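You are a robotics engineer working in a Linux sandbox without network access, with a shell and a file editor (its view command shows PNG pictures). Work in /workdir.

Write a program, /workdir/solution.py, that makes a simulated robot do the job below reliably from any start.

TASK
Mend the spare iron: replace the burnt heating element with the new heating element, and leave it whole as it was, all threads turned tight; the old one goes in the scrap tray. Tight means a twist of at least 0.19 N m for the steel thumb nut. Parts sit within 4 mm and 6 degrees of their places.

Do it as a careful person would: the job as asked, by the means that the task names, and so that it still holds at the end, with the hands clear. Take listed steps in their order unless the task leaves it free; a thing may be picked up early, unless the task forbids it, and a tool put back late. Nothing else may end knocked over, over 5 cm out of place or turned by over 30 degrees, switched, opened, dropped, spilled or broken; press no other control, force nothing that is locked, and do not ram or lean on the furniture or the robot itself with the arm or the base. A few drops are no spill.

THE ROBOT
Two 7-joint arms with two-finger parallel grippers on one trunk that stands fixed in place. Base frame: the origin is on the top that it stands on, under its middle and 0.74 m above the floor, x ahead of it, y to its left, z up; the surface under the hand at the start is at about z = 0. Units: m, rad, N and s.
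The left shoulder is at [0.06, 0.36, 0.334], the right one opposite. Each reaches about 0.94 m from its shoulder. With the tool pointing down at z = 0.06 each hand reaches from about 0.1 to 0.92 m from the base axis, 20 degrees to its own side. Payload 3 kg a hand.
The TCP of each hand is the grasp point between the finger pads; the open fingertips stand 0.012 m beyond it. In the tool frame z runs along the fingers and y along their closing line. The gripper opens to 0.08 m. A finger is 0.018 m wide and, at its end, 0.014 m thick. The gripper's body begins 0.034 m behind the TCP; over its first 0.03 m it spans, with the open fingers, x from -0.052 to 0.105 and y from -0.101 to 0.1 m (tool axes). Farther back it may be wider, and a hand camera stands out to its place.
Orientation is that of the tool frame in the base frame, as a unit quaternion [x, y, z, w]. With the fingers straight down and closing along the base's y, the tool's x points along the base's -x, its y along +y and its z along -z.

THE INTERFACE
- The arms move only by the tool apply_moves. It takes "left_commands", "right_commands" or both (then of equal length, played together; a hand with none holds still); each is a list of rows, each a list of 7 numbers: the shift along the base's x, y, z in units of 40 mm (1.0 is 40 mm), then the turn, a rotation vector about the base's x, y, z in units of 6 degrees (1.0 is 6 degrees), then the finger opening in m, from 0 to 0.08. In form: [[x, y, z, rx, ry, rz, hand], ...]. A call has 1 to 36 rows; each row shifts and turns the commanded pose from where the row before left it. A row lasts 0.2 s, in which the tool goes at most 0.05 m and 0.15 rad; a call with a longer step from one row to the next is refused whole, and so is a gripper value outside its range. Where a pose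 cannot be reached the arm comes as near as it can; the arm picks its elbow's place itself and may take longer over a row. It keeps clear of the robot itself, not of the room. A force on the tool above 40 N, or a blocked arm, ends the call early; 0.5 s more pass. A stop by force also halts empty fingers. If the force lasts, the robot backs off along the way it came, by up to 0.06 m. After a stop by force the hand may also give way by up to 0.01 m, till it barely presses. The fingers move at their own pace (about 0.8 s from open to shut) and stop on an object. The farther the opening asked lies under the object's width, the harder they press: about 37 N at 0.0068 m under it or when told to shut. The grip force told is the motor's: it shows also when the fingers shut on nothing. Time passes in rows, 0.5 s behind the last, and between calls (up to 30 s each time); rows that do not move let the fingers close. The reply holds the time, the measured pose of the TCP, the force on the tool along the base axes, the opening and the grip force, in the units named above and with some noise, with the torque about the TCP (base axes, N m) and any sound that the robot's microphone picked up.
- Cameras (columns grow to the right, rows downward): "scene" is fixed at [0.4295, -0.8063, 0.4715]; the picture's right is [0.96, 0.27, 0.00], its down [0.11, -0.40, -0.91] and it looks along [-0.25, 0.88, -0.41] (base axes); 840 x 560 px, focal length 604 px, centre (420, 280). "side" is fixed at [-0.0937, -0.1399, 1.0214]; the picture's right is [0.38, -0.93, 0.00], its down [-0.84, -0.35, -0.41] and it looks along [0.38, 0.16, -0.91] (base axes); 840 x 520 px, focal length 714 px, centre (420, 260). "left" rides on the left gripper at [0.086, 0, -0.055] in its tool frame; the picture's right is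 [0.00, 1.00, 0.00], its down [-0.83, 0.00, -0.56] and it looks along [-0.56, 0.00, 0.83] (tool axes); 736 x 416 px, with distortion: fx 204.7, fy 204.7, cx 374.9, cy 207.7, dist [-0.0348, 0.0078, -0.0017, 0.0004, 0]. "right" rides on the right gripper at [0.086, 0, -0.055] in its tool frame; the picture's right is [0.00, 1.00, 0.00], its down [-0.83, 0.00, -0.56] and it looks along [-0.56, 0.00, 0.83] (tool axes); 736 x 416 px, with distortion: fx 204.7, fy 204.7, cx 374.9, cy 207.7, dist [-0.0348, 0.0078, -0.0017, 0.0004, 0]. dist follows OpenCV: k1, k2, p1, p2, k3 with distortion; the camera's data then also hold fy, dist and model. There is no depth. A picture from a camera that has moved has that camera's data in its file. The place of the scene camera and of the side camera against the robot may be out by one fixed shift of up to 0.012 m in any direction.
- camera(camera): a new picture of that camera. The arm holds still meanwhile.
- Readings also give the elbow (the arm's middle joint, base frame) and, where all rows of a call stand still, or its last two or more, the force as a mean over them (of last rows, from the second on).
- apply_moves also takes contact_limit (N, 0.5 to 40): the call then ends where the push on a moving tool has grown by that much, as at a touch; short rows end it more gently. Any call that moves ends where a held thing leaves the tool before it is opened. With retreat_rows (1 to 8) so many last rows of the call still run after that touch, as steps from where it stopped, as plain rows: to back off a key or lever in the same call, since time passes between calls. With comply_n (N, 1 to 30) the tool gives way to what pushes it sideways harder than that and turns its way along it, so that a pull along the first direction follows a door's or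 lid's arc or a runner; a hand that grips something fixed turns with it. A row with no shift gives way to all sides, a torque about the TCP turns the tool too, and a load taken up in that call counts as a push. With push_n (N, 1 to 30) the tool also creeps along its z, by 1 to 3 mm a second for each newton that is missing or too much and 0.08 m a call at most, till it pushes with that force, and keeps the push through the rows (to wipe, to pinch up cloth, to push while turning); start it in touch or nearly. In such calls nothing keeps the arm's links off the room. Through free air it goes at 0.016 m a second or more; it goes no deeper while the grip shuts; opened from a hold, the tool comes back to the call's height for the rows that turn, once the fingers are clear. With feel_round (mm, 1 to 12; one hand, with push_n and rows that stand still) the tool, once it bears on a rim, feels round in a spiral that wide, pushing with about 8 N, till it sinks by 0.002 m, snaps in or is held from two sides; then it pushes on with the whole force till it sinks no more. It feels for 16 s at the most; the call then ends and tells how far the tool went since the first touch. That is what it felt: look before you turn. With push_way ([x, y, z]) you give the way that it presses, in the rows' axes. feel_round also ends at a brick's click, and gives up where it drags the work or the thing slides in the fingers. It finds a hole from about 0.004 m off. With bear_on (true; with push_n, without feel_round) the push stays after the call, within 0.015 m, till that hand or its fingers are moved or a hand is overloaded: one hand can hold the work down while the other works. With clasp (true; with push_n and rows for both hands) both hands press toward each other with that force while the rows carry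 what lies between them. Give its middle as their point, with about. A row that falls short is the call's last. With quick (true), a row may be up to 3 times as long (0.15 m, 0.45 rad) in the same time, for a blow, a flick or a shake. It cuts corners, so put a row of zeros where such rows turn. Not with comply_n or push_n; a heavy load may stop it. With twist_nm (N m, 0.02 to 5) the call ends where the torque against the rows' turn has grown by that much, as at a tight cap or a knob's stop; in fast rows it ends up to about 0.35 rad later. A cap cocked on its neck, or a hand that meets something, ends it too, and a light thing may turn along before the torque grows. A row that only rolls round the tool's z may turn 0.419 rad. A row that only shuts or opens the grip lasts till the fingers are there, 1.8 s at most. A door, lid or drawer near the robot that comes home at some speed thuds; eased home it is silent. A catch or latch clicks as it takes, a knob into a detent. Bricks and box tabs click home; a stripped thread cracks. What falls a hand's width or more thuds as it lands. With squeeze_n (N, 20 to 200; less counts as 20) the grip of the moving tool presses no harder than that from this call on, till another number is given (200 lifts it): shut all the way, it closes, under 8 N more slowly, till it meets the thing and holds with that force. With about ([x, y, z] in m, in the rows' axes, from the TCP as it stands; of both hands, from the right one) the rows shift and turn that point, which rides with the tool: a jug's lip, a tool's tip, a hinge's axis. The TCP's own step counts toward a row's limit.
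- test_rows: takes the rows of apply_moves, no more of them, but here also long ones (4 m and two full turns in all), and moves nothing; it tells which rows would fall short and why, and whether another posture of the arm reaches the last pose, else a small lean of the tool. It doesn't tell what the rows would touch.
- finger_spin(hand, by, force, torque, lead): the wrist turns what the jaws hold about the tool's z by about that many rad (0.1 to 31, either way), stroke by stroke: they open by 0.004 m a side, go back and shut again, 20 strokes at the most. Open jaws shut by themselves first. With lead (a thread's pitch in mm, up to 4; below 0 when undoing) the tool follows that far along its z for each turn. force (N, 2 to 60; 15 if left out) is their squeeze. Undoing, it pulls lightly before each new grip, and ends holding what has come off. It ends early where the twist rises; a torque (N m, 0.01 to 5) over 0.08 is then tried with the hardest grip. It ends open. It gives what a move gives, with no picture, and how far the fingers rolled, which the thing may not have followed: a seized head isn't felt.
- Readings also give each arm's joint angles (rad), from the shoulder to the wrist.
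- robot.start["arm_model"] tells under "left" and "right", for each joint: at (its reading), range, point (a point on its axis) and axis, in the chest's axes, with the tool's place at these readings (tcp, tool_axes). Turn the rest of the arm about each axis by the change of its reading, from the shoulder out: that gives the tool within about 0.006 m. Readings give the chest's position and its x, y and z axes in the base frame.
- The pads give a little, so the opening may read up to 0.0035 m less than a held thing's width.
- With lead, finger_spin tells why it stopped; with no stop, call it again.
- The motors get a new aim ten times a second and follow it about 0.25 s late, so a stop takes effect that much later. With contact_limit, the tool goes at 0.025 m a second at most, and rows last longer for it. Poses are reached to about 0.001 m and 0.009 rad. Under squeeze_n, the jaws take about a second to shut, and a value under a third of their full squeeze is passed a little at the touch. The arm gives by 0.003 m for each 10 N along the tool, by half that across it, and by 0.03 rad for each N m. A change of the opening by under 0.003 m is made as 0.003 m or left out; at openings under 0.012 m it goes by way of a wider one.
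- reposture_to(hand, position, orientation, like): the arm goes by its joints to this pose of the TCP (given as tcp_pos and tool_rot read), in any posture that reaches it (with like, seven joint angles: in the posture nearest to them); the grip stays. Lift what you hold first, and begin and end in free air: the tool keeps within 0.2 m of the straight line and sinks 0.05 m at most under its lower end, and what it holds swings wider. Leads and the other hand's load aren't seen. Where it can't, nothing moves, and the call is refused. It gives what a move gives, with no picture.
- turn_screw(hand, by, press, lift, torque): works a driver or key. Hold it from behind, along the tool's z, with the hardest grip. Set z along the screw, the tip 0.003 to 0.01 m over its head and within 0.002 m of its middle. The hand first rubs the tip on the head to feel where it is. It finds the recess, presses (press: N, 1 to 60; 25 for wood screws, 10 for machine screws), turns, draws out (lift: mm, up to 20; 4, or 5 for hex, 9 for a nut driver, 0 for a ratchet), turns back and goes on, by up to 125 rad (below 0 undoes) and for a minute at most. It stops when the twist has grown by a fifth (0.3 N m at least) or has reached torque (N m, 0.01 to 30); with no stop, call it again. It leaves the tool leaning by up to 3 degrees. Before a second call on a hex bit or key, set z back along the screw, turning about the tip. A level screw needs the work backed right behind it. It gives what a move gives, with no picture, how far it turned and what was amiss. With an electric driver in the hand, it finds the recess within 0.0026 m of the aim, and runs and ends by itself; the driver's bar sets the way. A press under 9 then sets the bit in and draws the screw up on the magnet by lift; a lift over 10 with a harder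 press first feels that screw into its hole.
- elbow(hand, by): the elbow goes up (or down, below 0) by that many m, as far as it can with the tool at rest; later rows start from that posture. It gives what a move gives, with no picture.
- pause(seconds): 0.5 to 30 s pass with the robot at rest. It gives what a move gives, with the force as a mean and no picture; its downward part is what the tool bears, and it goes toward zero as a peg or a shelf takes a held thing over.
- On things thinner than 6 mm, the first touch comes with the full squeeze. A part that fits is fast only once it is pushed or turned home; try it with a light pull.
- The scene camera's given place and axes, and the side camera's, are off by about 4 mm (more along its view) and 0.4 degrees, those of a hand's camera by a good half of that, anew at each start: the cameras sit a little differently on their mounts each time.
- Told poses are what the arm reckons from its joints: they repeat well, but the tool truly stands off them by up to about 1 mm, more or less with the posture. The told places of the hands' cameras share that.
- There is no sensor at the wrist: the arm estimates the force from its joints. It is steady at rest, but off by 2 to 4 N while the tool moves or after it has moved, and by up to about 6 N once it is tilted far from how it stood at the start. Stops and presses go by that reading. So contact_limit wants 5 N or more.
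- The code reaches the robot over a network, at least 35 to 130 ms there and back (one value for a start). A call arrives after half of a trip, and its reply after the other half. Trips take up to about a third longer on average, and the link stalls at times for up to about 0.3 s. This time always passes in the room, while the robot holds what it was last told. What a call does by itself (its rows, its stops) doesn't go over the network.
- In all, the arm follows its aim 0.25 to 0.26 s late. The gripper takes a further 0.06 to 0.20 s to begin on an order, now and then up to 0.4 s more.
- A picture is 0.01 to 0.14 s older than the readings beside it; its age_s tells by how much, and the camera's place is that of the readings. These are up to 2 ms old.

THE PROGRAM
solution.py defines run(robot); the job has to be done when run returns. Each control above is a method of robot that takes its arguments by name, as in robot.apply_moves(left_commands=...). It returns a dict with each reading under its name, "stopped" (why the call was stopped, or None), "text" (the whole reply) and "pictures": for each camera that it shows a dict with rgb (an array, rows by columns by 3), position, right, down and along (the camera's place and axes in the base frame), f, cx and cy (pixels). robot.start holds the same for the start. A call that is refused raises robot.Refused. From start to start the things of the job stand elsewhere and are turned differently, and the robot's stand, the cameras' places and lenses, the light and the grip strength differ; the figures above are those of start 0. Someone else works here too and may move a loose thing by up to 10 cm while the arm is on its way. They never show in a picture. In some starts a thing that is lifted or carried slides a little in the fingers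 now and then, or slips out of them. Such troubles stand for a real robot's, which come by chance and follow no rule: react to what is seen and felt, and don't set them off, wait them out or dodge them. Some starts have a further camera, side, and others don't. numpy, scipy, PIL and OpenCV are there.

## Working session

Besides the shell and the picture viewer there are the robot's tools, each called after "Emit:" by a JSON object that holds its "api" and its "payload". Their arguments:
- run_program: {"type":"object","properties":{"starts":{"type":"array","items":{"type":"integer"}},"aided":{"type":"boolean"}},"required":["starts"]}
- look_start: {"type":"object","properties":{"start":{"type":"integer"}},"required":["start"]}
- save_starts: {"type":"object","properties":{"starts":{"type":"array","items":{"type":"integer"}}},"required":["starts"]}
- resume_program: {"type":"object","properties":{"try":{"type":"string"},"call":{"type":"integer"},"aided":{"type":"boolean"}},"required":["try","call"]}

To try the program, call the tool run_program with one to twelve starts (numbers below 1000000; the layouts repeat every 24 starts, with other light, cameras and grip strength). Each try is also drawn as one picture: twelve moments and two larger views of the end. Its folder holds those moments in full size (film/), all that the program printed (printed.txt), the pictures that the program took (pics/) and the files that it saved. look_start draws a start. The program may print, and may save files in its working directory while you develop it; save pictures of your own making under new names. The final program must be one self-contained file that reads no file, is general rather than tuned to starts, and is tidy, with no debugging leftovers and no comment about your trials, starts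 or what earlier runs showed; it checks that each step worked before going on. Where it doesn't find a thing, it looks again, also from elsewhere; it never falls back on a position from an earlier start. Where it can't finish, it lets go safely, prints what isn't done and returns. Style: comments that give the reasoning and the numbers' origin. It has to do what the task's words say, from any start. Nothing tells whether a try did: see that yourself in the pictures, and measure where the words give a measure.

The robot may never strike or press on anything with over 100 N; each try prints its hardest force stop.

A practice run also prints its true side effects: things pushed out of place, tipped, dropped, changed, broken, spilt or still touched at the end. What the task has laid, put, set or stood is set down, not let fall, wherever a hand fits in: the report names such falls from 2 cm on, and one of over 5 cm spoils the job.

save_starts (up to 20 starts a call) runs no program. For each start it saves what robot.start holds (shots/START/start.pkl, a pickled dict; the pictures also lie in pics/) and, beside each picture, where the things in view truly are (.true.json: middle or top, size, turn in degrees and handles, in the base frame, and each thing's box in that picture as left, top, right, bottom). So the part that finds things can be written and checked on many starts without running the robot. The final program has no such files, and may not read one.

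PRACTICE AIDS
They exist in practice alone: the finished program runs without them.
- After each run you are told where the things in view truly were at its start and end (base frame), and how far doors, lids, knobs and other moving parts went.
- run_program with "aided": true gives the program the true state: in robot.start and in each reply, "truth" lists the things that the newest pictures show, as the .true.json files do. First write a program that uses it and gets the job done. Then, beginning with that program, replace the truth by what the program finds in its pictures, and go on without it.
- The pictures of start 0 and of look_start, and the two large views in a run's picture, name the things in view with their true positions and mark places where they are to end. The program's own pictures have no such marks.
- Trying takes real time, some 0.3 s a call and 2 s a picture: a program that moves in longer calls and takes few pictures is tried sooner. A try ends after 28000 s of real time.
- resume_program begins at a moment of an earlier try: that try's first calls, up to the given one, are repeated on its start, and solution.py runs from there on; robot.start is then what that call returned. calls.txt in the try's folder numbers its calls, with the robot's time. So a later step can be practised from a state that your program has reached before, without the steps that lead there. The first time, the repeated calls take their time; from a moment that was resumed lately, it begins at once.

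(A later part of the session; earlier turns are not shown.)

```bash
cd /workdir; cat src/f_bench.py
```

```text
# ---------------------------------------------------------------------------
# The bench: what stands where, and ways for the hand between those things.
# ---------------------------------------------------------------------------

# The workplace round the repair mat, in the base's axes: the bench's ends,
# the wall behind it, and the laundry tub and cloth dish at its right end.
BENCH_X, BENCH_Y = (-0.39, 0.41), (-0.6, 0.6)
ROOM = solid(box((0.41, 0.5), (-0.8, 0.8), (0.0, 0.5)),
             box((0.01, 0.3), (-0.595, -0.395), (0.0, 0.085)),
             box((0.03, 0.28), (-0.58, -0.41), (0.0, 0.145)),
             box((-0.15, 0.02), (-0.62, -0.42), (0.0, 0.06)))
# The feet and shoulders of the robot's arms, and its camera mast, in the base frame.
FEET = solid(*(drum(0.06, y, zs, radius) for y in (-0.36, 0.36)
               for zs, radius in (((0.0, 0.25), 0.088), ((0.25, 0.42), 0.135))),
             box((-0.11, 0.085), (-0.05, 0.05), (0.0, 0.1)),
             np.vstack([ring(0, 0, 0.1, 0.03), ring(-0.1, 0, 0.55, 0.03)]))


def clearance(thing, obstacles, enough=0.04):
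    """How near a thing comes to any of the obstacles, up to enough."""
    probes, middle = carry(thing.pose, thing.shape.probes), thing.middle
    for other in obstacles:
        if other.distance(middle) < thing.shape.radius + enough:
            enough = min(enough, other.distance(probes).min())
            if other.shape.radius < 0.3:     # a stud or a corner can pass between the probes of the hand
                enough = min(enough, thing.distance(carry(other.pose, other.shape.probes)).min())
    return enough


def route(arm, start, goal, obstacles, opening=None, load=None):
    """A path from start to goal: up, across and down, in a bow if need be; or None."""

    def room(pose):
        moving = [arm.hand(pose, opening)] + ([Thing(load.shape, pose @ load.pose)] if load else [])
        return min(min(clearance(thing, obstacles, 0.015), thing.bottom) for thing in moving)

    ends = [arm.chain.posture(pose) for pose in (start, goal)]
    if ends[0] is None or not arm.chain.can_follow([goal], 0.02):
        return None
    # The wrist's joint can't go all the way round, so it sets the way of the roll.
    roll = arm.chain.side * (ends[0][6] - ends[1][6])
    # Straight up and down, the hand is sure to a millimetre. Going across, it
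    # cuts corners, so it gets 12 mm wherever there is that much.
    least, wide = (min(room(start), enough) - 0.001 for enough in (0.003, 0.011))
    a, b = start[:3, 3], goal[:3, 3]
    side = unit(np.cross(UP, b - a))
    bows = (0.0, 0.06, -0.06, 0.12, -0.12) if np.linalg.norm((b - a)[:2]) > 0.1 else (0.0,)
    # Best at the height of the higher end or over it. A hand that is near its
    # joints' limits may have to stay lower, or to rise turning or reaching out.
    low, high = sorted((a[2], b[2]))
    heights = sorted({high, *(max(low, z) for z in (0.1, 0.14, 0.18, 0.22, 0.26))},
                     key=lambda z: (z < high, abs(z - high)))
    turning = between(start, pose_of(a - b) @ goal, roll)
    outsets = [(start, 0.0)]
    if wide > 0.003:
        outward = unit((a - arm.chain.points[1]) * [1, 1, 0])
        outsets += [(turning[len(turning) // 2], roll / 2), (pose_of(0.06 * outward) @ start, 0.0)]
    # A hand that has come to stand close by the wall must be able to leave it again.
    margins = (0.012, np.clip(room(at_height(start, 0.26)) - 0.001, 0.002, 0.005))
    for (outset, rolled), margin, height in itertools.product(outsets, margins, heights):
        first, last = at_height(outset, height), at_height(goal, height)
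        up, down = ([] if np.allclose(p, q) else between(p, q, r)
                    for p, q, r in ((start, first, rolled), (last, goal, 0)))
        if (min(room(first), room(last)) < margin or any(room(pose) < least for pose in down)
                or any(room(pose) < (least if outset is start else wide) for pose in up)):
            continue
        straight = between(first, last, roll - rolled, stride=0.025)
        share = np.arange(1, len(straight) + 1) / len(straight)
        for bow in bows:
            across = [pose_of(side * bow * np.sin(np.pi * k)) @ pose for k, pose in zip(share, straight)]
            # A row at rest keeps each corner sharp.
            path = up + up[-1:] + across + across[-1:] * bool(down) + down
            if all(room(pose) >= margin for pose in across) and arm.chain.can_follow([start] + path, 0.02):
                return path
    return None


def parking_spots(arm, origin):
    """The points of the bench's free left end that the left hand can work at."""
    spots = np.array([(x, y, 0) for x in np.arange(0.0, 0.4, 0.015) for y in np.arange(0.15, 0.6, 0.015)]) + origin
    # With the tool down, the arm works well this far from its shoulder.
    spots = spots[np.abs(np.linalg.norm(spots[:, :2] - (0.06, 0.36), axis=1) - 0.525) < 0.2]
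    return spots[[arm.chain.can_follow([shift(x, y, 0.02) @ turn(z=-45) @ DOWN], 0.0) for x, y, _ in spots]]


def room_at(points, obstacles, origin):
    """The room round each row of points. The bench's edge gets 20 mm more: what falls there is lost."""
    edge = origin[1] + BENCH_Y[1] - 0.02 - points[..., 1]
    return np.min([edge] + [other.distance(points) for other in obstacles], axis=(0, 2))


def allot_parking(parts, spots, obstacles, taken, origin):
    """Gives each part one of the spots, clear of the room that is taken by
    the hand later on. The biggest part chooses first."""
    for part in parts:
        best, grip = (-1.0, None), part.grips[0]
        hand = hand_shape(round(1000 * grip.opening))
        for yaw in part.parking_yaws:
            pose = turn(z=yaw) @ part.upright
            room = room_at(carry(pose, part.shape.probes[::2]) + spots[:, None], obstacles + taken, origin)
            good = np.argsort(-room)[:120]
            points = carry(pose @ grip.pose, hand.probes[::3]) + spots[good, None]
            room = np.minimum(room[good], np.min([other.distance(points).min(axis=1) for other in obstacles], axis=0))
            # Best near the iron, and not within 0.15 m of the wall, where the hand has little choice of grips.
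            x, y, _ = (spots[good] - origin).T
            worth = room.clip(None, 0.028) - 0.02 * np.hypot(x, y) - 0.15 * (x + 0.15 - BENCH_X[1]).clip(0)
            if worth.max() > best[0]:
                best = (worth.max(), pose_of(spots[good[worth.argmax()]]) @ pose, room[worth.argmax()])
        if best[2] < 0.005:
            raise Trouble(f"there is no room to lay the {part.name} aside")
        part.asides = [pose_of(-origin) @ best[1]]
        taken = taken + [Thing(solid(part.shape.probes), best[1]), Thing(hand, best[1] @ grip.pose)]


class Grip:
    """A tool pose in a part's own frame, and the part's width between the fingers.
    slant: how far the hand leans while the part is upright."""

    def __init__(self, pose, width):
        self.pose, self.width, self.opening = pose, width, min(width + 0.018, 0.08)
        self.slant = tilt_of(pose @ DOWN)


class Part(Thing):
    """A thing of the job. grips: the best first; makeshifts: grips that only
    serve to lay it better; seat: its pose in the iron; entry: how far over its
    seat it first meets the sole or the studs; tilts: the ways in which it can
    lie, as turns about its y; asides: poses in which it can be laid aside, in
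    the frame of the bench."""

    def __init__(self, name, shape, slack=FLAT, grips=(), makeshifts=(), seat=np.eye(4), entry=0.0,
                 tilts=(0,), parking_yaws=(0,)):
        super().__init__(shape, None, slack)
        self.name, self.grips, self.makeshifts = name, list(grips), list(makeshifts)
        self.seat, self.entry, self.tilts, self.parking_yaws = seat, entry, tilts, parking_yaws
        self.upright, self.asides = self.laid(pose_of(-shape.middle), UP), []

    def laid(self, pose, up, z=0.0):
        """The pose next to this one in which it lies at height z, with its direction up on top."""
        way = pose[:3, :3] @ up
        axis = unit(np.cross(way, UP) + 1e-9 * pose[:3, 1])
        pose = nudged(pose, np.r_[0, 0, 0, np.arccos(way[2].clip(-1, 1)) * axis], carry(pose, self.shape.middle))
        return shift(z=z - Thing(self.shape, pose).bottom) @ pose

    def lyings(self, z, slack, sight=UP):
        """For each way that it can lie at height z, guesses at all yaws. They
        are moved along a line of sight, so as to look the same from there."""
        for tilt in self.tilts:
            guess = Thing(self.shape, self.laid(self.pose, carry(turn(y=tilt), UP), z), slack)
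            guess.pose = pose_of(sight * [1, 1, 0] * (guess.middle - self.middle)[2] / sight[2]) @ guess.pose
            yield spun(guess, 0 if self.shape is NUT and tilt % 180 == 0 else 180)

    def tipped(self, grip, tilt):
        """Its pose on the bench in a grip, when the hand leans so as to give it that tilt."""
        axis = unit(np.cross(grip.pose[:3, 2], UP) + [0, 1e-9, 0])
        pose = DOWN @ inverse(grip.pose)
        up = carry(pose_of(rotvec=np.radians(tilt) * axis), UP)
        return self.laid(pose_of(-carry(pose, self.shape.middle)) @ pose, up)


def make_parts():
    # The fingers reach 14 mm beyond the TCP, so each grip takes the top 12 to
    # 24 mm of the part and stays clear of what lies under it.
    grips = [Grip(shift(z=0.1425) @ turn(z=yaw) @ DOWN, 0.0245) for yaw in (0, -90, 90, 180, -45, 45)]
    # A nut that has fallen may lie on both its rims, on its head's rim or upside
    # down. Near the bench the hand can lean by 30 degrees toward its camera and
    # by 50 away from it, so a slanting grip can tip it by a quarter turn.
    ways = list(itertools.product((20, 40, 62, 76, 110, 130, 152), np.arange(0, 360, 22.5), (0, 180)))
    # Out of a tight corner it is first fetched by a hand turned any way, or leaning and by its faces.
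    ways += [(slant, 0, yaw + off) for slant in (0, 52, 90, 180)
             for off in (0, 20, -20, 45) for yaw in (0, 180, 90, -90)]
    ways += [(90, side, yaw) for side in (22.5, -22.5, 45, -45) for yaw in (90, -90)]
    makeshifts = [Grip(shift(z=np.interp(slant, (62, 130), (0.1375, 0.13))) @ turn(z=side) @ turn(y=slant)
                       @ turn(z=yaw) @ DOWN @ shift(z=-0.007), 0.018)
                  for slant, side, yaw in sorted(ways, key=lambda way: way[0])]
    nuts = [Part(f"{end} nut", NUT, FLAT * [1, 1, 1, 1, 1, 1e-3], grips, makeshifts, shift(y=y), entry=0.015,
                 tilts=(0, 52, 90, 180), parking_yaws=range(-135, 46, 45)) for end, y in zip(("rear", "front"), STUDS)]
    grips = [Grip(shift(0, 0.009, 0.114) @ turn(z=yaw) @ DOWN, 0.030) for yaw in (-90, 90)]
    # Close by the wall or the leaflet, the hand leans along the bar to give the wrist room.
    makeshifts = [Grip(shift(0, 0.009, 0.114) @ turn(z=yaw) @ turn(y=lean) @ DOWN, 0.030)
                  for yaw in (-90, 90) for lean in (20, -20)]
    # A handle that has fallen lies on its feet's edges and its bar, and is taken by a post.
    makeshifts += [Grip(shift(0, y, 0.074) @ turn(y=side * slant) @ turn(z=yaw) @ DOWN @ shift(z=-0.004), 0.031)
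                   for slant in (68, 72, 101) for side in (1, -1) for y in STUDS for yaw in (0, 180)]
    handle = Part("handle", HANDLE, FLAT, grips, makeshifts, entry=0.089, tilts=(0, 101, -101),
                  parking_yaws=range(-30, 151, 30))
    # The studs stand higher than the hand's body and camera while it holds the
    # knob. Turned 35 degrees off their line, it lets both pass beside it.
    grips = [Grip(shift(0, 0.009, 0.068) @ turn(z=yaw) @ DOWN, 0.031) for yaw in (-55, -125, 55, 125)]
    # Leaning, the corners of the fingers dip 2.5 mm lower than their ends did.
    makeshifts = [Grip(shift(0, 0.009, 0.068 + 0.0025 * bool(lean)) @ turn(z=yaw) @ turn(y=lean) @ DOWN, 0.031)
                  for lean in (0, 20, -20, 35) for yaw in range(0, 360, 30)]
    cover = Part("cover", COVER, FLAT, grips, makeshifts, entry=0.092, parking_yaws=range(-75, 121, 15))
    # The block lies only 30 mm behind the rear stud. Taken near one end, with
    # the hand leaning out that way, it lets the stud pass beside the body.
    grips = [Grip(shift(side * 0.02, 0.0876, 0.046) @ turn(y=side * lean) @ turn(z=90 - 90 * side * way) @ DOWN, 0.0146)
             for way in (1, -1) for lean in (22, 32) for side in (1, -1)]
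    # Where that hand has no room, the block can be taken across its middle or
    # by its ends, or the tube by one leg; upright, or leaning along the pads.
    holds = [(shift(0, 0.0876, 0.044), 0.0146), (shift(0, 0.0876, 0.044) @ turn(z=90), 0.0684)]
    holds += [(shift(x, y, 0.0335) @ turn(z=90), 0.009) for y in (0.045, 0.012) for x in (-0.032, 0.032)]
    makeshifts = [Grip(shift(z=0.0025 * bool(lean)) @ hold @ turn(z=yaw) @ turn(y=lean) @ DOWN, width)
                  for hold, width in holds for lean in (0, 25, -20, 40) for yaw in (0, 180)]
    # An element may lie aslant, with one end on the spare part board.
    aslant = np.r_[0.05, 0.05, 0.004, np.radians([4, 4, 20])]
    elements = [Part(f"{age} element", ELEMENT, aslant, grips, makeshifts, entry=0.012) for age in ("burnt", "new")]
    for element in elements:
        # The spare lies to the right of the mat, where both hands reach.
        element.asides = [shift(x, y) @ turn(z=yaw) @ element.upright for yaw in (0, 30, -30, 60, -60, 90, -90)
                          for y in (-0.255, -0.2, -0.3) for x in (0.06, 0.1, 0.02, 0.14)]
    return nuts, handle, cover, *elements
```

```bash
cd /workdir; sed -n 1,330p src/g_job.py
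```

```text
# ---------------------------------------------------------------------------
# The job.
# ---------------------------------------------------------------------------

# An arm that is not needed waits folded at its own side, the elbow behind it.
RESTING = np.array([-0.5, -0.55, -0.45, 2.8, -0.3, 0.88, 0.0])
# A shoulder bulges along its second joint's axis. The left wrist works close by
# the right shoulder, so that goes on to turn its bulge out of the way.
RESTS = {"left": [RESTING], "right": [RESTING, np.array([0.6, -0.83, -1.27, 2.54, -0.89, 1.12, 0.57])]}
# Where an arm takes up its work. On the way between the two the hand rises by
# 0.1 m, so both lie low enough to keep the wrist under the shelf.
READY = {"left": shift(0.3, 0.0, 0.22) @ DOWN, "right": shift(0.33, -0.14, 0.22) @ DOWN}
# The left arm with its upper arm upright and its forearm pointing across, 0.08 m short of the shelf.
FOLDED = np.array([1.8, 0.0, -0.68, 2.22, 0.0, 0.92, 1.12])
SURE = 0.35        # the match from which a thing counts as seen; true fits give 0.6 to 0.95
THREAD = 0.006     # a nut takes the thread this far over its seat
PITCH = 0.001      # that of the 6 mm studs
TIGHT = 0.25       # N m: the task's 0.19, and room for the noise of the wrist's estimate
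# What can slide between the pads, in the tool's axes: along and about x, y and
# z. Slides are looked for in hops of that kind; most go down as well.
IN_HAND = np.r_[0.004, 0.0005, 0.004, np.radians([1.5, 8, 3])]
SLIDES = [np.r_[x, 0, z, np.radians([0, lean, roll])] for z in (0, 0.004)
          for x, lean, roll in ((0, 0, 0), (0.003, 0, 0), (-0.003, 0, 0), (0, 5, 0), (0, -5, 0), (0, 0, 4), (0, 0, -4))]
SLIDES.append(np.r_[0, 0, -0.004, 0, 0, 0])
# Slack of a thing that may lie on anything, and of one that was seen a moment
# ago: the hand's told place is off by up to 1 mm, more or less with the posture.
LOOSE = np.r_[0.05, 0.05, 0.004, np.radians([5, 5, 20])]
SETTLED = np.r_[0.001, 0.001, 0.0002, np.radians([0.1, 0.1, 0.5])]
# What a part may lie on: the bench, the tray's floor, the mat or the spare part
# board, the sole, and the cover when laid aside and when in its place.
LEVELS = (0.0, 0.004, 0.008, 0.018, 0.034, 0.052)
# How much room the hand is to have: to things and to the bench top in m, and to
# its joints' limits in rad. The last resorts are BARE for what is in hand, and
# GRAZING for what is to be taken: the hand is drawn a little large, and goes by feel.
AMPLE, FAIR, SCANT = (0.007, 0.001, 0.17), (0.0045, 0.0, 0.09), (0.002, 0.0, 0.02)
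BARE, GRAZING = (0.001, -0.003, 0.01), (-0.0015, 0.0, 0.01)
# The bores leave the studs about 1 mm of play. A part that catches is tried
# once more as it is then seen to sit, and then one and two plays aside.
RETRIES = [np.zeros(3)] * 2 + [*ring(0, 0, 0, 0.001, count=5), *ring(0, 0, 0, -0.002, count=7)]


def misfit(part, pose):
    """How far any point of a part is from where it would be at a pose."""
    # A nut is round, so only its axis counts.
    points = np.outer((0.122, 0.147), UP) if part.shape is NUT else part.shape.probes
    return np.linalg.norm(carry(part.pose, points) - carry(pose, points), axis=1).max()


class Job:
    def __init__(self, robot):
        self.nuts, self.handle, self.cover, self.burnt, self.new = make_parts()
        self.parts = [*self.nuts, self.handle, self.cover, self.burnt, self.new]
        self.mat, self.sole = Part("mat", MAT), Part("sole", SOLE)
        self.tray, self.leaflet = Part("scrap tray", TRAY), Part("leaflet", LEAFLET)
        self.bench = Thing(ROOM, None)
        readings = dict(robot.start)
        self.left, self.right = (Arm(robot, side, readings, [self.bench, self.leaflet]) for side in ("left", "right"))
        self.arm = None       # only one arm is over the bench at a time
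        self.patience = 15    # how often a thing may go astray before the job is given up
        self.undone = []      # the names of the steps that are still to do

    def parking(self):
        return parking_spots(self.left, self.bench.pose[:3, 3])

    def things(self, *apart):
        """All that is known to stand in the way, of the hand or of its sight."""
        things = [self.bench, self.mat, self.sole, self.tray, self.leaflet, *self.parts]
        return [Thing(FEET, np.eye(4))] + [Thing(TRAY_WALLS, t.pose) if t is self.tray else t
                                           for t in things if t.pose is not None and t not in apart]

    def seated(self):
        return [p for p in self.parts if p.pose is not None and misfit(p, self.sole.pose @ p.seat) < 0.008]

    # -- Moving about --------------------------------------------------------

    def way_to(self, *goals):
        """A path to the first of the goals that the hand can get to, or None."""
        arm = self.arm
        paths = (route(arm, arm.pose, goal, self.things(arm.part), load=arm.load) for goal in goals)
        return next(filter(None, paths), None)

    def travel(self, *goals):
        """Goes to one of the goals, if need be by way of where the arm takes up its work."""
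        arm, ready = self.arm, READY[self.arm.side]
        path = not arm.flipped and self.way_to(*goals)
        if not path:
            arm.follow(self.way_to(ready))
            if arm.flipped:
                arm.reposture(arm.chain.posture(ready))
            path = self.way_to(*goals)
        if not path:
            raise Trouble(f"the {arm.side} hand has no clear way to {goals[0][:3, 3].round(3)}")
        arm.follow(path)

    def duck(self, arm):
        """Takes an arm back and down at the outset, when its forearm may all but touch the shelf."""
        x, y, _ = arm.pose[:3, 3]
        if arm is self.right or arm.angles[1] < 0.2:
            arm.play(between(arm.pose, shift(max(x - 0.08, 0.36), y, 0.29) @ DOWN))
            return
        # The left arm lies stretched out under the shelf, and would rise into it as it folded.
        # So it stretches to 0.69 m, as low as the leaflet lets it, takes its elbow over to the
        # inner side in steps so small that the hand keeps its height, and folds from there.
        shoulder = arm.chain.points[1]
        y = min(y, shoulder[1] - np.sqrt(max(0.69 ** 2 - (x - shoulder[0]) ** 2, 0)))
        arm.play(between(arm.pose, shift(x, y, 0.295) @ DOWN))
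        swing, wanted, _ = arm.chain.swing(arm.chain.place(arm.angles)[1])
        for angle in np.arange(38, swing + 3, -10)[::-1]:
            arm.reposture(arm.chain.posture(shift(x, y, 0.295) @ DOWN, arm.angles, extra=angle - wanted))
        arm.reposture(FOLDED)

    def rest(self, arm):
        if arm is self.arm:
            self.travel(READY[arm.side])
            self.arm = None
        for angles in RESTS[arm.side]:
            arm.reposture(angles)

    def wake(self, arm):
        """Sends the other arm to rest and brings this one over the bench."""
        if arm is not self.arm:
            if self.arm:
                self.rest(self.arm)
            for angles in RESTS[arm.side][:-1] + [arm.chain.posture(READY[arm.side])]:
                arm.reposture(angles)
            self.arm = arm
        if not arm.calibrated and self.sole.pose is not None:
            self.calibrate()

    # -- Looking -------------------------------------------------------------

    def outlooks(self, point, heights=(0.24,), yaws=(0, -70, 70, -140, 140)):
        """Pictures of a point from each side that the hand can get to."""
        arm = self.arm
        for yaw in yaws:
            poses = [shift(*point[:2], z) @ turn(z=yaw) @ shift(-back, aside) @ DOWN
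                     for back in (0.0, 0.07, -0.05, 0.14) for z in heights for aside in (0, 0.08, -0.08)]
            path = self.way_to(*(pose for pose in poses if clearance(arm.hand(pose), self.things(arm.part)) > 0.015))
            if path:
                arm.follow(path)
                yield arm.view()

    def tour(self, thing, span):
        """Pictures of where a thing was, and then of places farther afield, with their
        offsets: from where the hand is, then from all round. The thing is lost if they run out."""
        middle = thing.middle
        for offset in (np.zeros(3), *ring(0, 0, 0, 1.5 * span, count=6)):
            for view in itertools.chain([self.arm.view()], self.outlooks(middle + offset)):
                yield offset, view
        raise Trouble(f"the {thing.name} is nowhere to be seen")

    def sightings(self, thing, span, guesses, earlier=()):
        """Looks for a thing within span of the guesses. Gives each picture that shows it, and sets its pose."""
        for offset, view in self.tour(thing, span):
            moved = [Thing(guess.shape, pose_of(offset) @ guess.pose, guess.slack) for guess in guesses]
            found = search([*earlier, view], moved, span, self.things(thing))
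            if found.match > SURE + 0.1:
                thing.pose = found.pose
                yield view

    def glimpses(self, nut):
        """The same for a nut. First it is taken to be where it was; failing that it
        is looked for from afar, as a speck. No speck is given more than twice."""
        yield self.arm.view()
        given = np.empty((0, 3))
        for _, view in self.tour(nut, 0.15):
            for speck in view.specks(self.arm.pose[:3, 3], self.things(nut, self.mat)):
                x, y, _ = speck - self.bench.pose[:3, 3]
                # The bolts of the robot's own feet look much like nuts.
                if (BENCH_X[0] < x < BENCH_X[1] and BENCH_Y[0] < y < BENCH_Y[1] and FEET.distance(speck) > 0.05
                        and np.sum(np.linalg.norm(given - speck, axis=1) < 0.02) < 2):
                    given, sight = np.vstack([given, speck]), speck - view.pose[:3, 3]
                    nut.pose = pose_of(speck + sight * nut.shape.radius / 2 / sight[2] - nut.shape.middle)
                    yield view

    def find(self, thing, span, guesses, earlier=()):
        return next(self.sightings(thing, span, guesses, earlier))

    def find_part(self, part):
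        """Finds a part that may lie any way up, on anything. Two looks from close by,
        from other sides, have to bear out the first; they also tell the height."""
        guesses = [Thing(part.shape, part.pose, LOOSE)]
        guesses += [guess for z in LEVELS[1::2] for way in part.lyings(z, LOOSE) for guess in way]
        enough = SURE + 0.2
        for view in self.glimpses(part) if part.shape is NUT else self.sightings(part, 0.15, guesses):
            yaws = sorted(range(-150, 91, 30), key=lambda yaw: abs(abs(yaw - yaw_of(self.arm.pose @ DOWN)) - 45))
            heights = part.middle[2] + min(4 * part.shape.radius, 0.11) + np.array([0.0, 0.04, 0.09, 0.14])
            views = [view, *itertools.islice(self.outlooks(part.middle, heights, yaws), 2)][-2:]
            sight = part.middle - view.pose[:3, 3]
            ways = [way for z in LEVELS for slack in (FLAT, LOOSE) for way in part.lyings(z, slack, sight)]
            fits = [search(views, way, 0.012, self.things(part), tries=3)
                    for way in ways + [[Thing(part.shape, part.pose, LOOSE)]]]
            # More freedom always fits a little better, so it has to be clearly better.
            best = max(fits, key=lambda thing: thing.match + 0.03 * (thing.slack is FLAT))
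            if best.match > enough:
                part.pose = best.pose
                return
            # Odd specks can nearly pass for a nut. A larger part that keeps falling short is only badly lit.
            if part.shape is not NUT:
                enough = max(enough - 0.04, SURE + 0.1)

    def track(self, thing, views, slack=None):
        """Refits a thing to the views. The newest has to bear it out alone."""
        others = self.things(thing)
        check = Thing(thing.shape, thing.pose, thing.slack if slack is None else slack)
        fit(views[-1:], [check], others)
        if check.seen < 1500 * thing.shape.radius:     # too little of it shows to tell
            return
        if check.match < SURE or misfit(thing, check.pose) > 0.01:
            raise Astray(thing, "is not where it was")
        thing.pose = check.pose
        if len(views) > 1:
            fit(views, [thing], others, reaches=(3, 2, 2))

    def round_views(self, yaws):
        """Pictures of the iron from several sides, from just over the nuts."""
        views = []
        for yaw in yaws:
            self.travel(*(shift(*self.sole.pose[:2, 3], 0.19) @ shift(*aside) @ turn(z=yaw * self.arm.chain.side) @ DOWN
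                          for aside in ((0, 0), (0.02, 0.05), (0.03, 0.09), (-0.04, 0))))
            views.append(self.arm.view())
        return views

    def calibrate(self):
        """Turning the hand over the iron tells the camera's error on its mount
        from the iron's place: the first turns with the hand, the second stays."""
        views = self.round_views((0, -90, -180))
        iron = [self.mat, self.sole] + [p for p in self.seated() if p is not self.burnt]
        on_mat = [inverse(self.mat.pose) @ thing.pose for thing in iron]
        fit(views, [self.mat], self.things(self.mat), reaches=(12, 9, 6, 4, 3), mount=True)
        for thing, pose in zip(iron, on_mat):
            thing.pose = self.mat.pose @ pose
        fit(views, iron, reaches=(4, 3, 2, 2), mount=True)
        if self.mat.match < 0.5:
            raise Trouble(f"the {self.arm.side} camera's pictures of the mat don't agree")
        self.arm.calibrated = True

    def survey(self):
        self.duck(self.right)
        self.rest(self.right)
        self.duck(self.left)
        self.wake(self.left)
        self.travel(shift(z=0.05) @ READY["left"])
        self.mat.pose = shift(0.3, -0.05)
        view = self.find(self.mat, 0.18, spun(self.mat, 90))
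        # The mat looks the same both ways round; the cover's outline does not.
        ways = [Thing(COVER, self.mat.pose @ turn(z=yaw), FLAT) for yaw in (0, 180)]
        for way in ways:
            fit([view], [way], [Thing(HANDLE, way.pose)])
        self.mat.pose = self.mat.pose @ turn(z=0 if ways[0].match > ways[1].match else 180)
        for thing in (self.sole, *self.nuts, self.handle, self.cover, self.burnt):
            thing.pose = self.mat.pose @ thing.seat
        self.bench.pose = pose_of(self.mat.pose[:3, 3])
        self.calibrate()
        self.burnt.pose = self.sole.pose
        self.travel(self.bench.pose @ shift(z=0.26) @ DOWN)
        # The leaflet stands behind the mat, the tray to its left, the spare to its right.
        self.leaflet.pose = self.bench.pose @ shift(x=0.28)
        self.find(self.leaflet, 0.18, spun(self.leaflet, 15), [view])
        self.tray.pose = self.bench.pose @ shift(0.05, 0.3)
        self.find(self.tray, 0.15, spun(self.tray, 90))
        self.travel(*(shift(0.34, self.bench.pose[1, 3] - y, 0.22) @ turn(z=-30) @ DOWN for y in (0.17, 0.14, 0.1)))
        self.new.pose = self.bench.pose @ shift(0.05, -0.26, LEVELS[2]) @ self.new.upright
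        self.find_part(self.new)

    def recover(self, thing):
        """Backs off and finds a thing that has gone astray."""
        arm = self.arm
        if not arm.part:
            arm.jaws(min(arm.read("gripper_width") + 0.018, 0.08))
        arm.feel(shift(z=np.clip(0.21 - arm.pose[2, 3], 0.0, 0.1)) @ arm.pose, limit=15)
        iron = [self.sole, *self.seated()]
        if thing in iron:
            if arm.part:     # it would hide the iron
                self.bring(arm.part, self.asides(arm.part), 0.015)
            # The whole iron may have been moved. Its uppermost wide part shows best where to.
            lead = self.cover if self.cover in iron else self.sole
            before = lead.pose
            self.find(lead, 0.12, spun(lead, 60))
            for other in iron:
                if other is not lead:
                    other.pose = lead.pose @ inverse(before) @ other.pose
            self.look_over(self.sole)
        if thing is self.tray:
            self.find(thing, 0.15, spun(thing, 90))
        elif thing is not self.sole:
            self.find_part(thing)

    def persist(self, step, *arguments):
        """Does a step, and finds again whatever turns out to have moved."""
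        while True:
            try:
                return step(*arguments)
            except Astray as astray:
                self.patience -= 1
                if self.patience < 0:
                    raise Trouble(f"{astray}, after too many mishaps") from None
                thing = astray.thing
            self.persist(self.recover, thing)

    # -- Planning ------------------------------------------------------------

    def above(self, part, pose):
        """The pose, straight up from this one, from which a part can go sideways."""
        on_iron = np.linalg.norm((carry(pose, part.shape.middle) - self.sole.middle)[:2]) < 0.07
        rise = max(STUD_TOP + 0.018 - Thing(part.shape, pose).bottom, 0.03) if on_iron else 0.05
        return shift(z=rise) @ pose

    def leaving(self, part, pose):
        """Where the hand goes once it has let go. From under the handle's bar,
        a finger can only come out backwards."""
        return pose @ shift(z=-0.05) if part is self.handle else shift(z=0.04) @ pose

    def workable(self, arm, part, pose, grip, ease):
        """Whether the open hand can go down to a part at a pose, with that much room."""
        room, floor, spare = ease
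        low = pose @ grip.pose
        if arm.hand(low, grip.opening).bottom < floor:
            return False
        high = self.above(part, pose) @ grip.pose
        return (all(arm.chain.can_follow([step], spare) for step in (low, high, self.leaving(part, low)))
                and all(clearance(arm.hand(step, grip.opening), self.things(part), room) >= room
                        for step in [low] + between(low, high, stride=0.02)))

    def choose(self, arm, part, start, grip, goals, *eases):
        """The first of the goals to which a part in this grip can be carried."""
        load = Thing(part.shape, inverse(grip.pose))
        for ease, (base, seat) in itertools.product(eases, goals):
            pose = base.pose @ seat
```

```bash
cd /workdir; sed -n 330,703p src/g_job.py
```

```text
            pose = base.pose @ seat
            if self.workable(arm, part, pose, grip, ease) and route(
                    arm, start, self.above(part, pose) @ grip.pose, self.things(part), grip.width, load):
                return base, seat
        return None

    def asides(self, part, seats=None):
        """The places on the bench where a part can be laid just now."""
        return [(self.bench, seat) for seat in (part.asides if seats is None else seats)
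                if clearance(Thing(part.shape, self.bench.pose @ seat), self.things(part)) > 0.003]

    def free_spots(self, part):
        """The five roomiest spots of the parking that lie 5 cm apart, at all yaws."""
        origin, spots = self.bench.pose[:3, 3], []
        room = room_at(self.parking[:, None] + 0.01 * UP, [self.tray, *self.things(part)], origin)
        for spot in self.parking[np.argsort(-room)]:
            if all(np.linalg.norm(spot - other) > 0.05 for other in spots):
                spots.append(spot)
        return [pose_of(spot - origin) @ turn(z=yaw) for spot in spots[:5] for yaw in range(-180, 180, 45)]

    def stopovers(self, part, grip, goals):
        """Places where a part in this grip can be laid, for a better grip to take it on."""
        better = [(arm, other) for arm in (self.left, self.right) for other in part.grips
                  if any(self.workable(arm, part, base.pose @ seat, other, SCANT) for base, seat in goals)]

        def useful(seat):
            pose = self.bench.pose @ seat
            return misfit(part, pose) > 0.02 and any(
                self.workable(arm, part, pose, other, FAIR) for arm, other in better)

        seats = [seat for seat in part.asides if useful(seat)]
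        if part.shape is not ELEMENT:
            # A fallen part is stood up in stages, each with a less slanting grip than the last.
            better += [(self.left, other) for other in part.makeshifts if other.slant < grip.slant - 15]
            for tilt in (tilt for tilt in part.tilts if tilt >= 0 and abs(grip.slant - tilt) < 75):
                lying = part.tipped(grip, tilt)
                spots = [spot for spot in self.free_spots(part) if useful(spot @ lying)]
                # Where the hand can't lean all the way, the part's weight does the rest.
                for short in np.sign(grip.slant - tilt) * np.array([0, 8, 12, 16]):
                    seats += [spot @ part.tipped(grip, tilt + short) for spot in spots]
        return self.asides(part, seats)

    def plan(self, part, goals):
        """An arm and a grip with which a part can be both taken and put."""
        both = (self.left, self.right)
        # Only the elements have stopovers on the right hand's side.
        for direct, eases, arms in ((True, (AMPLE, SCANT), both),
                                    (False, (AMPLE, SCANT), both if part.shape is ELEMENT else both[:1]),
                                    (False, (GRAZING,), both)):
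            grips = part.grips if direct else part.grips + part.makeshifts
            for grip, ease, arm in itertools.product(grips, eases, arms):
                high = self.above(part, part.pose) @ grip.pose
                if (self.workable(arm, part, part.pose, grip, ease)
                        and route(arm, READY[arm.side], high, self.things(), grip.opening)):
                    places = goals if direct else self.stopovers(part, grip, goals)
                    if self.choose(arm, part, high, grip, places, ease):
                        return arm, grip
        raise Astray(part, "can be taken by neither hand as it seems to lie")

    # -- Taking and putting --------------------------------------------------

    def reach_round(self, part, grip):
        """Brings the open fingers round a part, looking at each stage of the way."""
        arm = self.arm
        arm.jaws(grip.opening)
        self.travel(shift(z=0.05) @ part.pose @ grip.pose)
        arm.prepare(part.pose @ grip.pose)
        views = [arm.view()]
        self.track(part, views)
        arm.move(shift(z=0.03) @ part.pose @ grip.pose)
        if arm.feel(part.pose @ grip.pose) and arm.pose[2, 3] > (part.pose @ grip.pose)[2, 3] + 0.003:
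            raise Astray(part, "is in the fingers' way")
        self.track(part, views + [arm.view()])
        if np.linalg.norm(pose_gap(arm.pose, part.pose @ grip.pose)[:2]) > 0.0005:
            arm.play([at_height(part.pose @ grip.pose, arm.pose[2, 3])])

    def lift(self, part, grip):
        """Shuts the fingers on a part and lifts it clear."""
        arm = self.arm
        arm.part, arm.grip, arm.load = part, grip, Thing(part.shape, inverse(grip.pose))
        arm.jaws(0.0)
        arm.move(self.above(part, part.pose) @ grip.pose, stride=0.012)
        self.weigh()

    def weigh(self):
        """Looks at how the part sits in the fingers; gives the picture."""
        arm = self.arm
        view = arm.view()
        # Too little shows of a nut that is held aslant, and it is only going to a stopover.
        if arm.part.shape is NUT and arm.grip in arm.part.makeshifts:
            return view
        inside, shape, before = [view.from_tool()], arm.load.shape, arm.load.pose
        still = Thing(shape, before, IN_HAND * [1, 1, 1, 0.05, 0.05, 1], np.zeros(3))
        fit(inside, [still])
        slid = climb(inside, Thing(shape, before, IN_HAND, np.zeros(3)), SLIDES)
        if slid.match < SURE + 0.25:
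            turned = [Thing(shape, turn(*angle * axis) @ before, IN_HAND, np.zeros(3))
                      for angle in sorted(range(-45, 46, 5), key=abs) for axis in np.eye(3)]
            far = climb(inside, search(inside, turned, 0.02, plane=np.eye(3)[::2]), SLIDES)
            slid = far if far.match > slid.match else slid
        # Of so many fits one is always a little better, so it has to be clearly better.
        load = slid if slid.match > still.match + 0.05 else still
        if load.match < SURE:
            raise Trouble(f"the {arm.part.name} can't be made out in the fingers")
        arm.load = load
        arm.part.pose = arm.pose @ load.pose
        return view

    def set_down(self, base, seat):
        """Lowers the held part till it touches; tells whether that was where it should."""
        arm = self.arm
        home = base.pose @ seat @ inverse(arm.load.pose)
        # On the bench it may come to rest on the spare part board, or a nut may have slid unseen.
        spare = 0.003 + LEVELS[2] * (base is self.bench)
        if not arm.feel(shift(z=spare) @ home):
            arm.feel(shift(z=-0.003) @ home, 0.001)
        return arm.pose[2, 3] < home[2, 3] + spare + 0.001

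    def slip_on(self, seat):
        """Lowers the held part into the iron; tells whether its grip let it get there.
        It is never pressed while it catches: that would twist it in the fingers."""
        arm, part, goal = self.arm, self.arm.part, self.sole.pose @ seat
        entry = part.entry - seat[2, 3]
        # The height to go to, the stride, and the touch. It goes slowly past the studs' tips
        # and the shoulders 15 mm under them, and at the end. On the studs it rubs a little.
        stages = ((entry + 0.008, 0.005, 6), (max(entry - 0.019, -0.001), 0.001, 6),
                  (0.008, 0.004, 9), (-0.001, 0.001, 9))

        def left():
            return arm.pose[2, 3] - (goal @ inverse(arm.load.pose))[2, 3]

        for aside in RETRIES:
            for rise, stride, limit in stages:
                if left() > rise + 0.003:
                    self.weigh()
                    home = pose_of(aside) @ goal @ inverse(arm.load.pose)
                    arm.move(at_height(home, arm.pose[2, 3]))
                    if not self.workable(arm, part, goal, arm.hold, BARE):
                        return False
                    if arm.feel(shift(z=rise) @ home, stride, limit):
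                        break
            if left() < 0.002:
                return True
            arm.move(shift(z=0.005) @ arm.pose)
        arm.move(at_height(arm.pose, (self.above(part, goal) @ arm.hold.pose)[2, 3]), stride=0.012)
        raise Astray(self.sole, f"does not take the {part.name}")

    def put(self, goals):
        """Carries the held part to one of its goals, or else to a stopover, and lets go once it rests there."""
        arm, part, grip = self.arm, self.arm.part, self.arm.hold
        direct = arm.grip in part.grips and self.choose(arm, part, arm.pose, grip, goals, AMPLE, SCANT, BARE)
        choice = direct or self.choose(arm, part, arm.pose, grip, self.stopovers(part, grip, goals), AMPLE, SCANT, BARE)
        if not choice:     # so it is laid down anyhow, by an upright hand, and taken anew
            seats = [spot @ shift(z=z) @ part.tipped(grip, grip.slant)
                     for z in (0, 0.006, 0.012) for spot in self.free_spots(part)]
            choice = self.choose(arm, part, arm.pose, grip, self.asides(part, seats), BARE)
        if not choice:
            raise Trouble(f"the {part.name} can't be set down as it sits in the fingers")
        base, seat = choice
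        self.travel(self.above(part, base.pose @ seat) @ grip.pose)
        arm.prepare(base.pose @ seat @ grip.pose)
        view = self.weigh()
        if base is self.sole and self.cover in self.seated():
            self.track(self.cover, [view], SETTLED)
        if base is not self.bench:
            self.track(base, [view], SETTLED)
        goal = base.pose @ seat
        if not self.workable(arm, part, goal, arm.hold, BARE):
            return     # it has slid on the way, so the place has to be chosen anew
        high = self.above(part, goal) @ arm.hold.pose
        arm.move(high)
        if not (self.slip_on(seat) if base is self.sole else self.set_down(base, seat)):
            arm.move(at_height(arm.pose, high[2, 3]), stride=0.012)
            self.weigh()
            return
        arm.forget()
        arm.jaws(grip.opening)
        arm.move(self.leaving(part, arm.pose))
        part.pose = goal
        if direct:
            self.track(part, [arm.view()])
        else:
            self.find_part(part)

    def bring(self, part, goals, near):
        """Gets a part to within near of one of its goals: seats on a base."""
        for _ in range(16):
            if self.arm.part:
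                self.put(goals)
            elif min(misfit(part, base.pose @ seat) for base, seat in goals) < near:
                return
            else:
                arm, grip = self.plan(part, goals)
                self.wake(arm)
                self.reach_round(part, grip)
                self.lift(part, grip)
        raise Trouble(f"the {part.name} does not go where it belongs")

    # -- The nuts ------------------------------------------------------------

    def rise(self, nut):
        return nut.pose[2, 3] - self.sole.pose[2, 3]

    def stroke(self, nut, way, torque, look):
        """Turns a nut on (way 1) or off (-1) by one sweep of the wrist; tells
        by how many rad, and why it stopped short."""
        arm = self.arm
        views = [arm.view()] if look else []
        if arm.sweep(1) + arm.sweep(-1) < 1.2:
            arm.set_elbow()
        back = arm.sweep(-way)
        upright = turn(z=yaw_of(arm.pose @ DOWN) + way * np.degrees(back)) @ DOWN
        arm.play(between(arm.pose, pose_of((nut.pose @ nut.grips[0].pose)[:3, 3]) @ upright, -way * back))
        if look:
            # The two ends of the sweep show it from two sides, which gives its height.
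            found = Thing(NUT, nut.pose, nut.slack + np.r_[0, 0, 0.003, 0, 0, 0])
            fit(views + [arm.view()], [found], self.things(nut))
            if found.match < SURE:
                raise Astray(nut, "is not between the fingers")
            nut.pose = found.pose
        angle = max(arm.sweep(way), 0.8)
        stopped = arm.call("finger_spin", hand=arm.side, by=way * angle, lead=way * 1000 * PITCH, torque=torque)
        if not stopped:
            height = nut.pose[2, 3] - way * PITCH * angle / (2 * np.pi)
            nut.pose = at_height(nut.pose, np.clip(height, -PITCH, THREAD + PITCH))
        return angle, stopped

    def unscrew(self, nut):
        """Undoes a nut, if it is on its stud, and ends holding it."""
        if nut not in self.seated():
            return
        arm, grip = self.plan(nut, self.asides(nut))
        self.wake(arm)
        self.reach_round(nut, grip)
        idle = 0.0
        for count in range(60):     # its six turns take about twenty strokes
            look = count % 4 == 3
            angle, stopped = self.stroke(nut, -1, 0.6, look)
            # Off its thread, a nut may still hang on the stud and not be felt to be
            # free. Once it is seen at the thread's end, two more turns make sure.
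            idle = idle + angle if (look or idle) and self.rise(nut) > THREAD - 0.0004 else 0.0
            if "come off" in stopped or idle > 4 * np.pi:
                nut.pose = arm.pose @ inverse(grip.pose)
                self.lift(nut, grip)
                return
        raise Trouble(f"the {nut.name} does not come off")

    def tighten(self, nut):
        """Runs a nut down its stud; tells whether it has come tight on its seat."""
        if nut not in self.seated():
            return False
        arm, grip = self.plan(nut, [(self.sole, nut.seat @ turn(z=yaw_of(nut.pose)))])
        self.wake(arm)
        self.reach_round(nut, grip)
        stops = 0
        for count in range(60):
            # One stop could be a chance reading; it has to hold at a second try.
            stopped = self.stroke(nut, 1, TIGHT, stops or count % 4 == 3)[1]
            stops = stops + 1 if "torque asked for" in stopped else 0
            if stops == 2 or (count > 16 and self.rise(nut) > THREAD - 0.001):
                break
        arm.jaws(grip.opening)
        arm.move(shift(z=0.04) @ arm.pose)
        self.track(nut, [arm.view()])
        return stops == 2 and self.rise(nut) < 0.002

    def fasten(self, nut):
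        on_thread = [(self.sole, shift(z=THREAD) @ nut.seat @ turn(z=yaw)) for yaw in (0, -90, 90, 180)]
        for _ in range(3):
            self.persist(self.bring, nut, on_thread, 0.003)
            if self.persist(self.tighten, nut):
                return
            # It has not taken the thread, or has jammed on it: off, and on again.
            self.persist(self.unscrew, nut)
        raise Trouble(f"the {nut.name} does not come tight")

    # -- The whole job -------------------------------------------------------

    def look_over(self, *things):
        """Finds exactly where things of the iron are."""
        self.wake(self.left)
        views = self.round_views((-90, 0))
        for thing in things:
            self.track(thing, views)

    def scrap_seats(self):
        """The tray leaves an element 25 mm to spare on every side, so it can
        also lie off the middle or askew where that helps the hand to reach."""
        seats = [turn(z=yaw) @ shift(x, y, LEVELS[1]) @ turn(z=skew) @ self.burnt.upright
                 for off, skew in ((0.012, 0), (0.018, 0), (0.015, 12), (0.015, -12))
                 for yaw in (0, 180) for x in (0, -off, off) for y in (0, -off, off)]
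        walls = [Thing(TRAY_WALLS, np.eye(4))]
        return [(self.tray, seat) for seat in seats if clearance(Thing(ELEMENT, seat), walls) > 0.005]

    def take_apart(self):
        stack = [self.cover, self.handle, *self.nuts[::-1]]
        for part in stack[::-1]:
            # Places are allotted at first, and again if something has come to lie in one.
            if not self.asides(part):
                ends = (self.burnt.pose, self.tray.pose @ self.scrap_seats()[0][1])
                hands = [self.left.hand(pose @ self.burnt.grips[0].pose) for pose in ends]
                allot_parking(stack, self.parking, self.things(*stack), hands + [self.tray], self.bench.pose[:3, 3])
            if part in self.nuts:
                self.persist(self.unscrew, part)
            self.persist(self.bring, part, self.asides(part), 0.015)
            stack.remove(part)

    def scrap(self):
        self.persist(self.bring, self.burnt, self.scrap_seats(), 0.015)

    def put_together(self):
        for part in (self.new, self.cover, self.handle):
            self.persist(self.look_over, self.sole)
            self.persist(self.bring, part, [(self.sole, part.seat)], 0.004)

    def screw_down(self):
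        for nut in self.nuts[::-1]:
            self.persist(self.look_over, self.sole)
            self.fasten(nut)
        # Drawing one end of the handle down may have eased the nut at the other.
        if not self.persist(self.tighten, self.nuts[1]):
            raise Trouble(f"the {self.nuts[1].name} is not tight")

    def look_in_tray(self):
        for view in itertools.islice(self.outlooks(self.tray.middle), 1):
            self.track(self.tray, [view])
            self.track(self.burnt, [view])

    def check(self):
        """A last look at all that the job asks for."""
        self.persist(self.look_in_tray)
        self.scrap()
        # The handle and the nuts can only sit that low if all that is under them is home.
        self.persist(self.look_over, self.sole, self.handle, *self.nuts)
        for part in (self.handle, *self.nuts):
            if misfit(part, self.sole.pose @ part.seat) > 0.004:
                raise Trouble(f"the {part.name} does not sit in its place")

    def mend(self):
        steps = {"finding the things": self.survey,
                 "taking the iron apart": self.take_apart,
                 "putting the burnt element in the scrap tray": self.scrap,
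                 "fitting the new element, the cover and the handle": self.put_together,
                 "turning the nuts tight": self.screw_down,
                 "checking the work": self.check,
                 "drawing the hand back": lambda: self.rest(self.arm)}
        self.undone = list(steps)
        for name, step in steps.items():
            step()
            self.undone.remove(name)

    def let_go(self):
        """Sets down what is held, in its place aside or else on whatever is under it, and backs off."""
        arm = self.arm
        if arm.part:
            with contextlib.suppress(Trouble):
                self.put(self.asides(arm.part))
        if arm.part:
            with contextlib.suppress(Trouble):
                arm.feel(at_height(arm.pose, 0.015))
        arm.forget()
        arm.jaws(min(arm.read("gripper_width") + 0.018, 0.08))
        arm.feel(at_height(arm.pose, max(arm.pose[2, 3], 0.2)))


def run(robot):
    job = Job(robot)
    try:
        job.mend()
    except Trouble as trouble:
        print(f"Stopped because {trouble}. Not done: {'; '.join(job.undone)}.")
        if job.arm:
            with contextlib.suppress(Trouble):
                job.let_go()
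```

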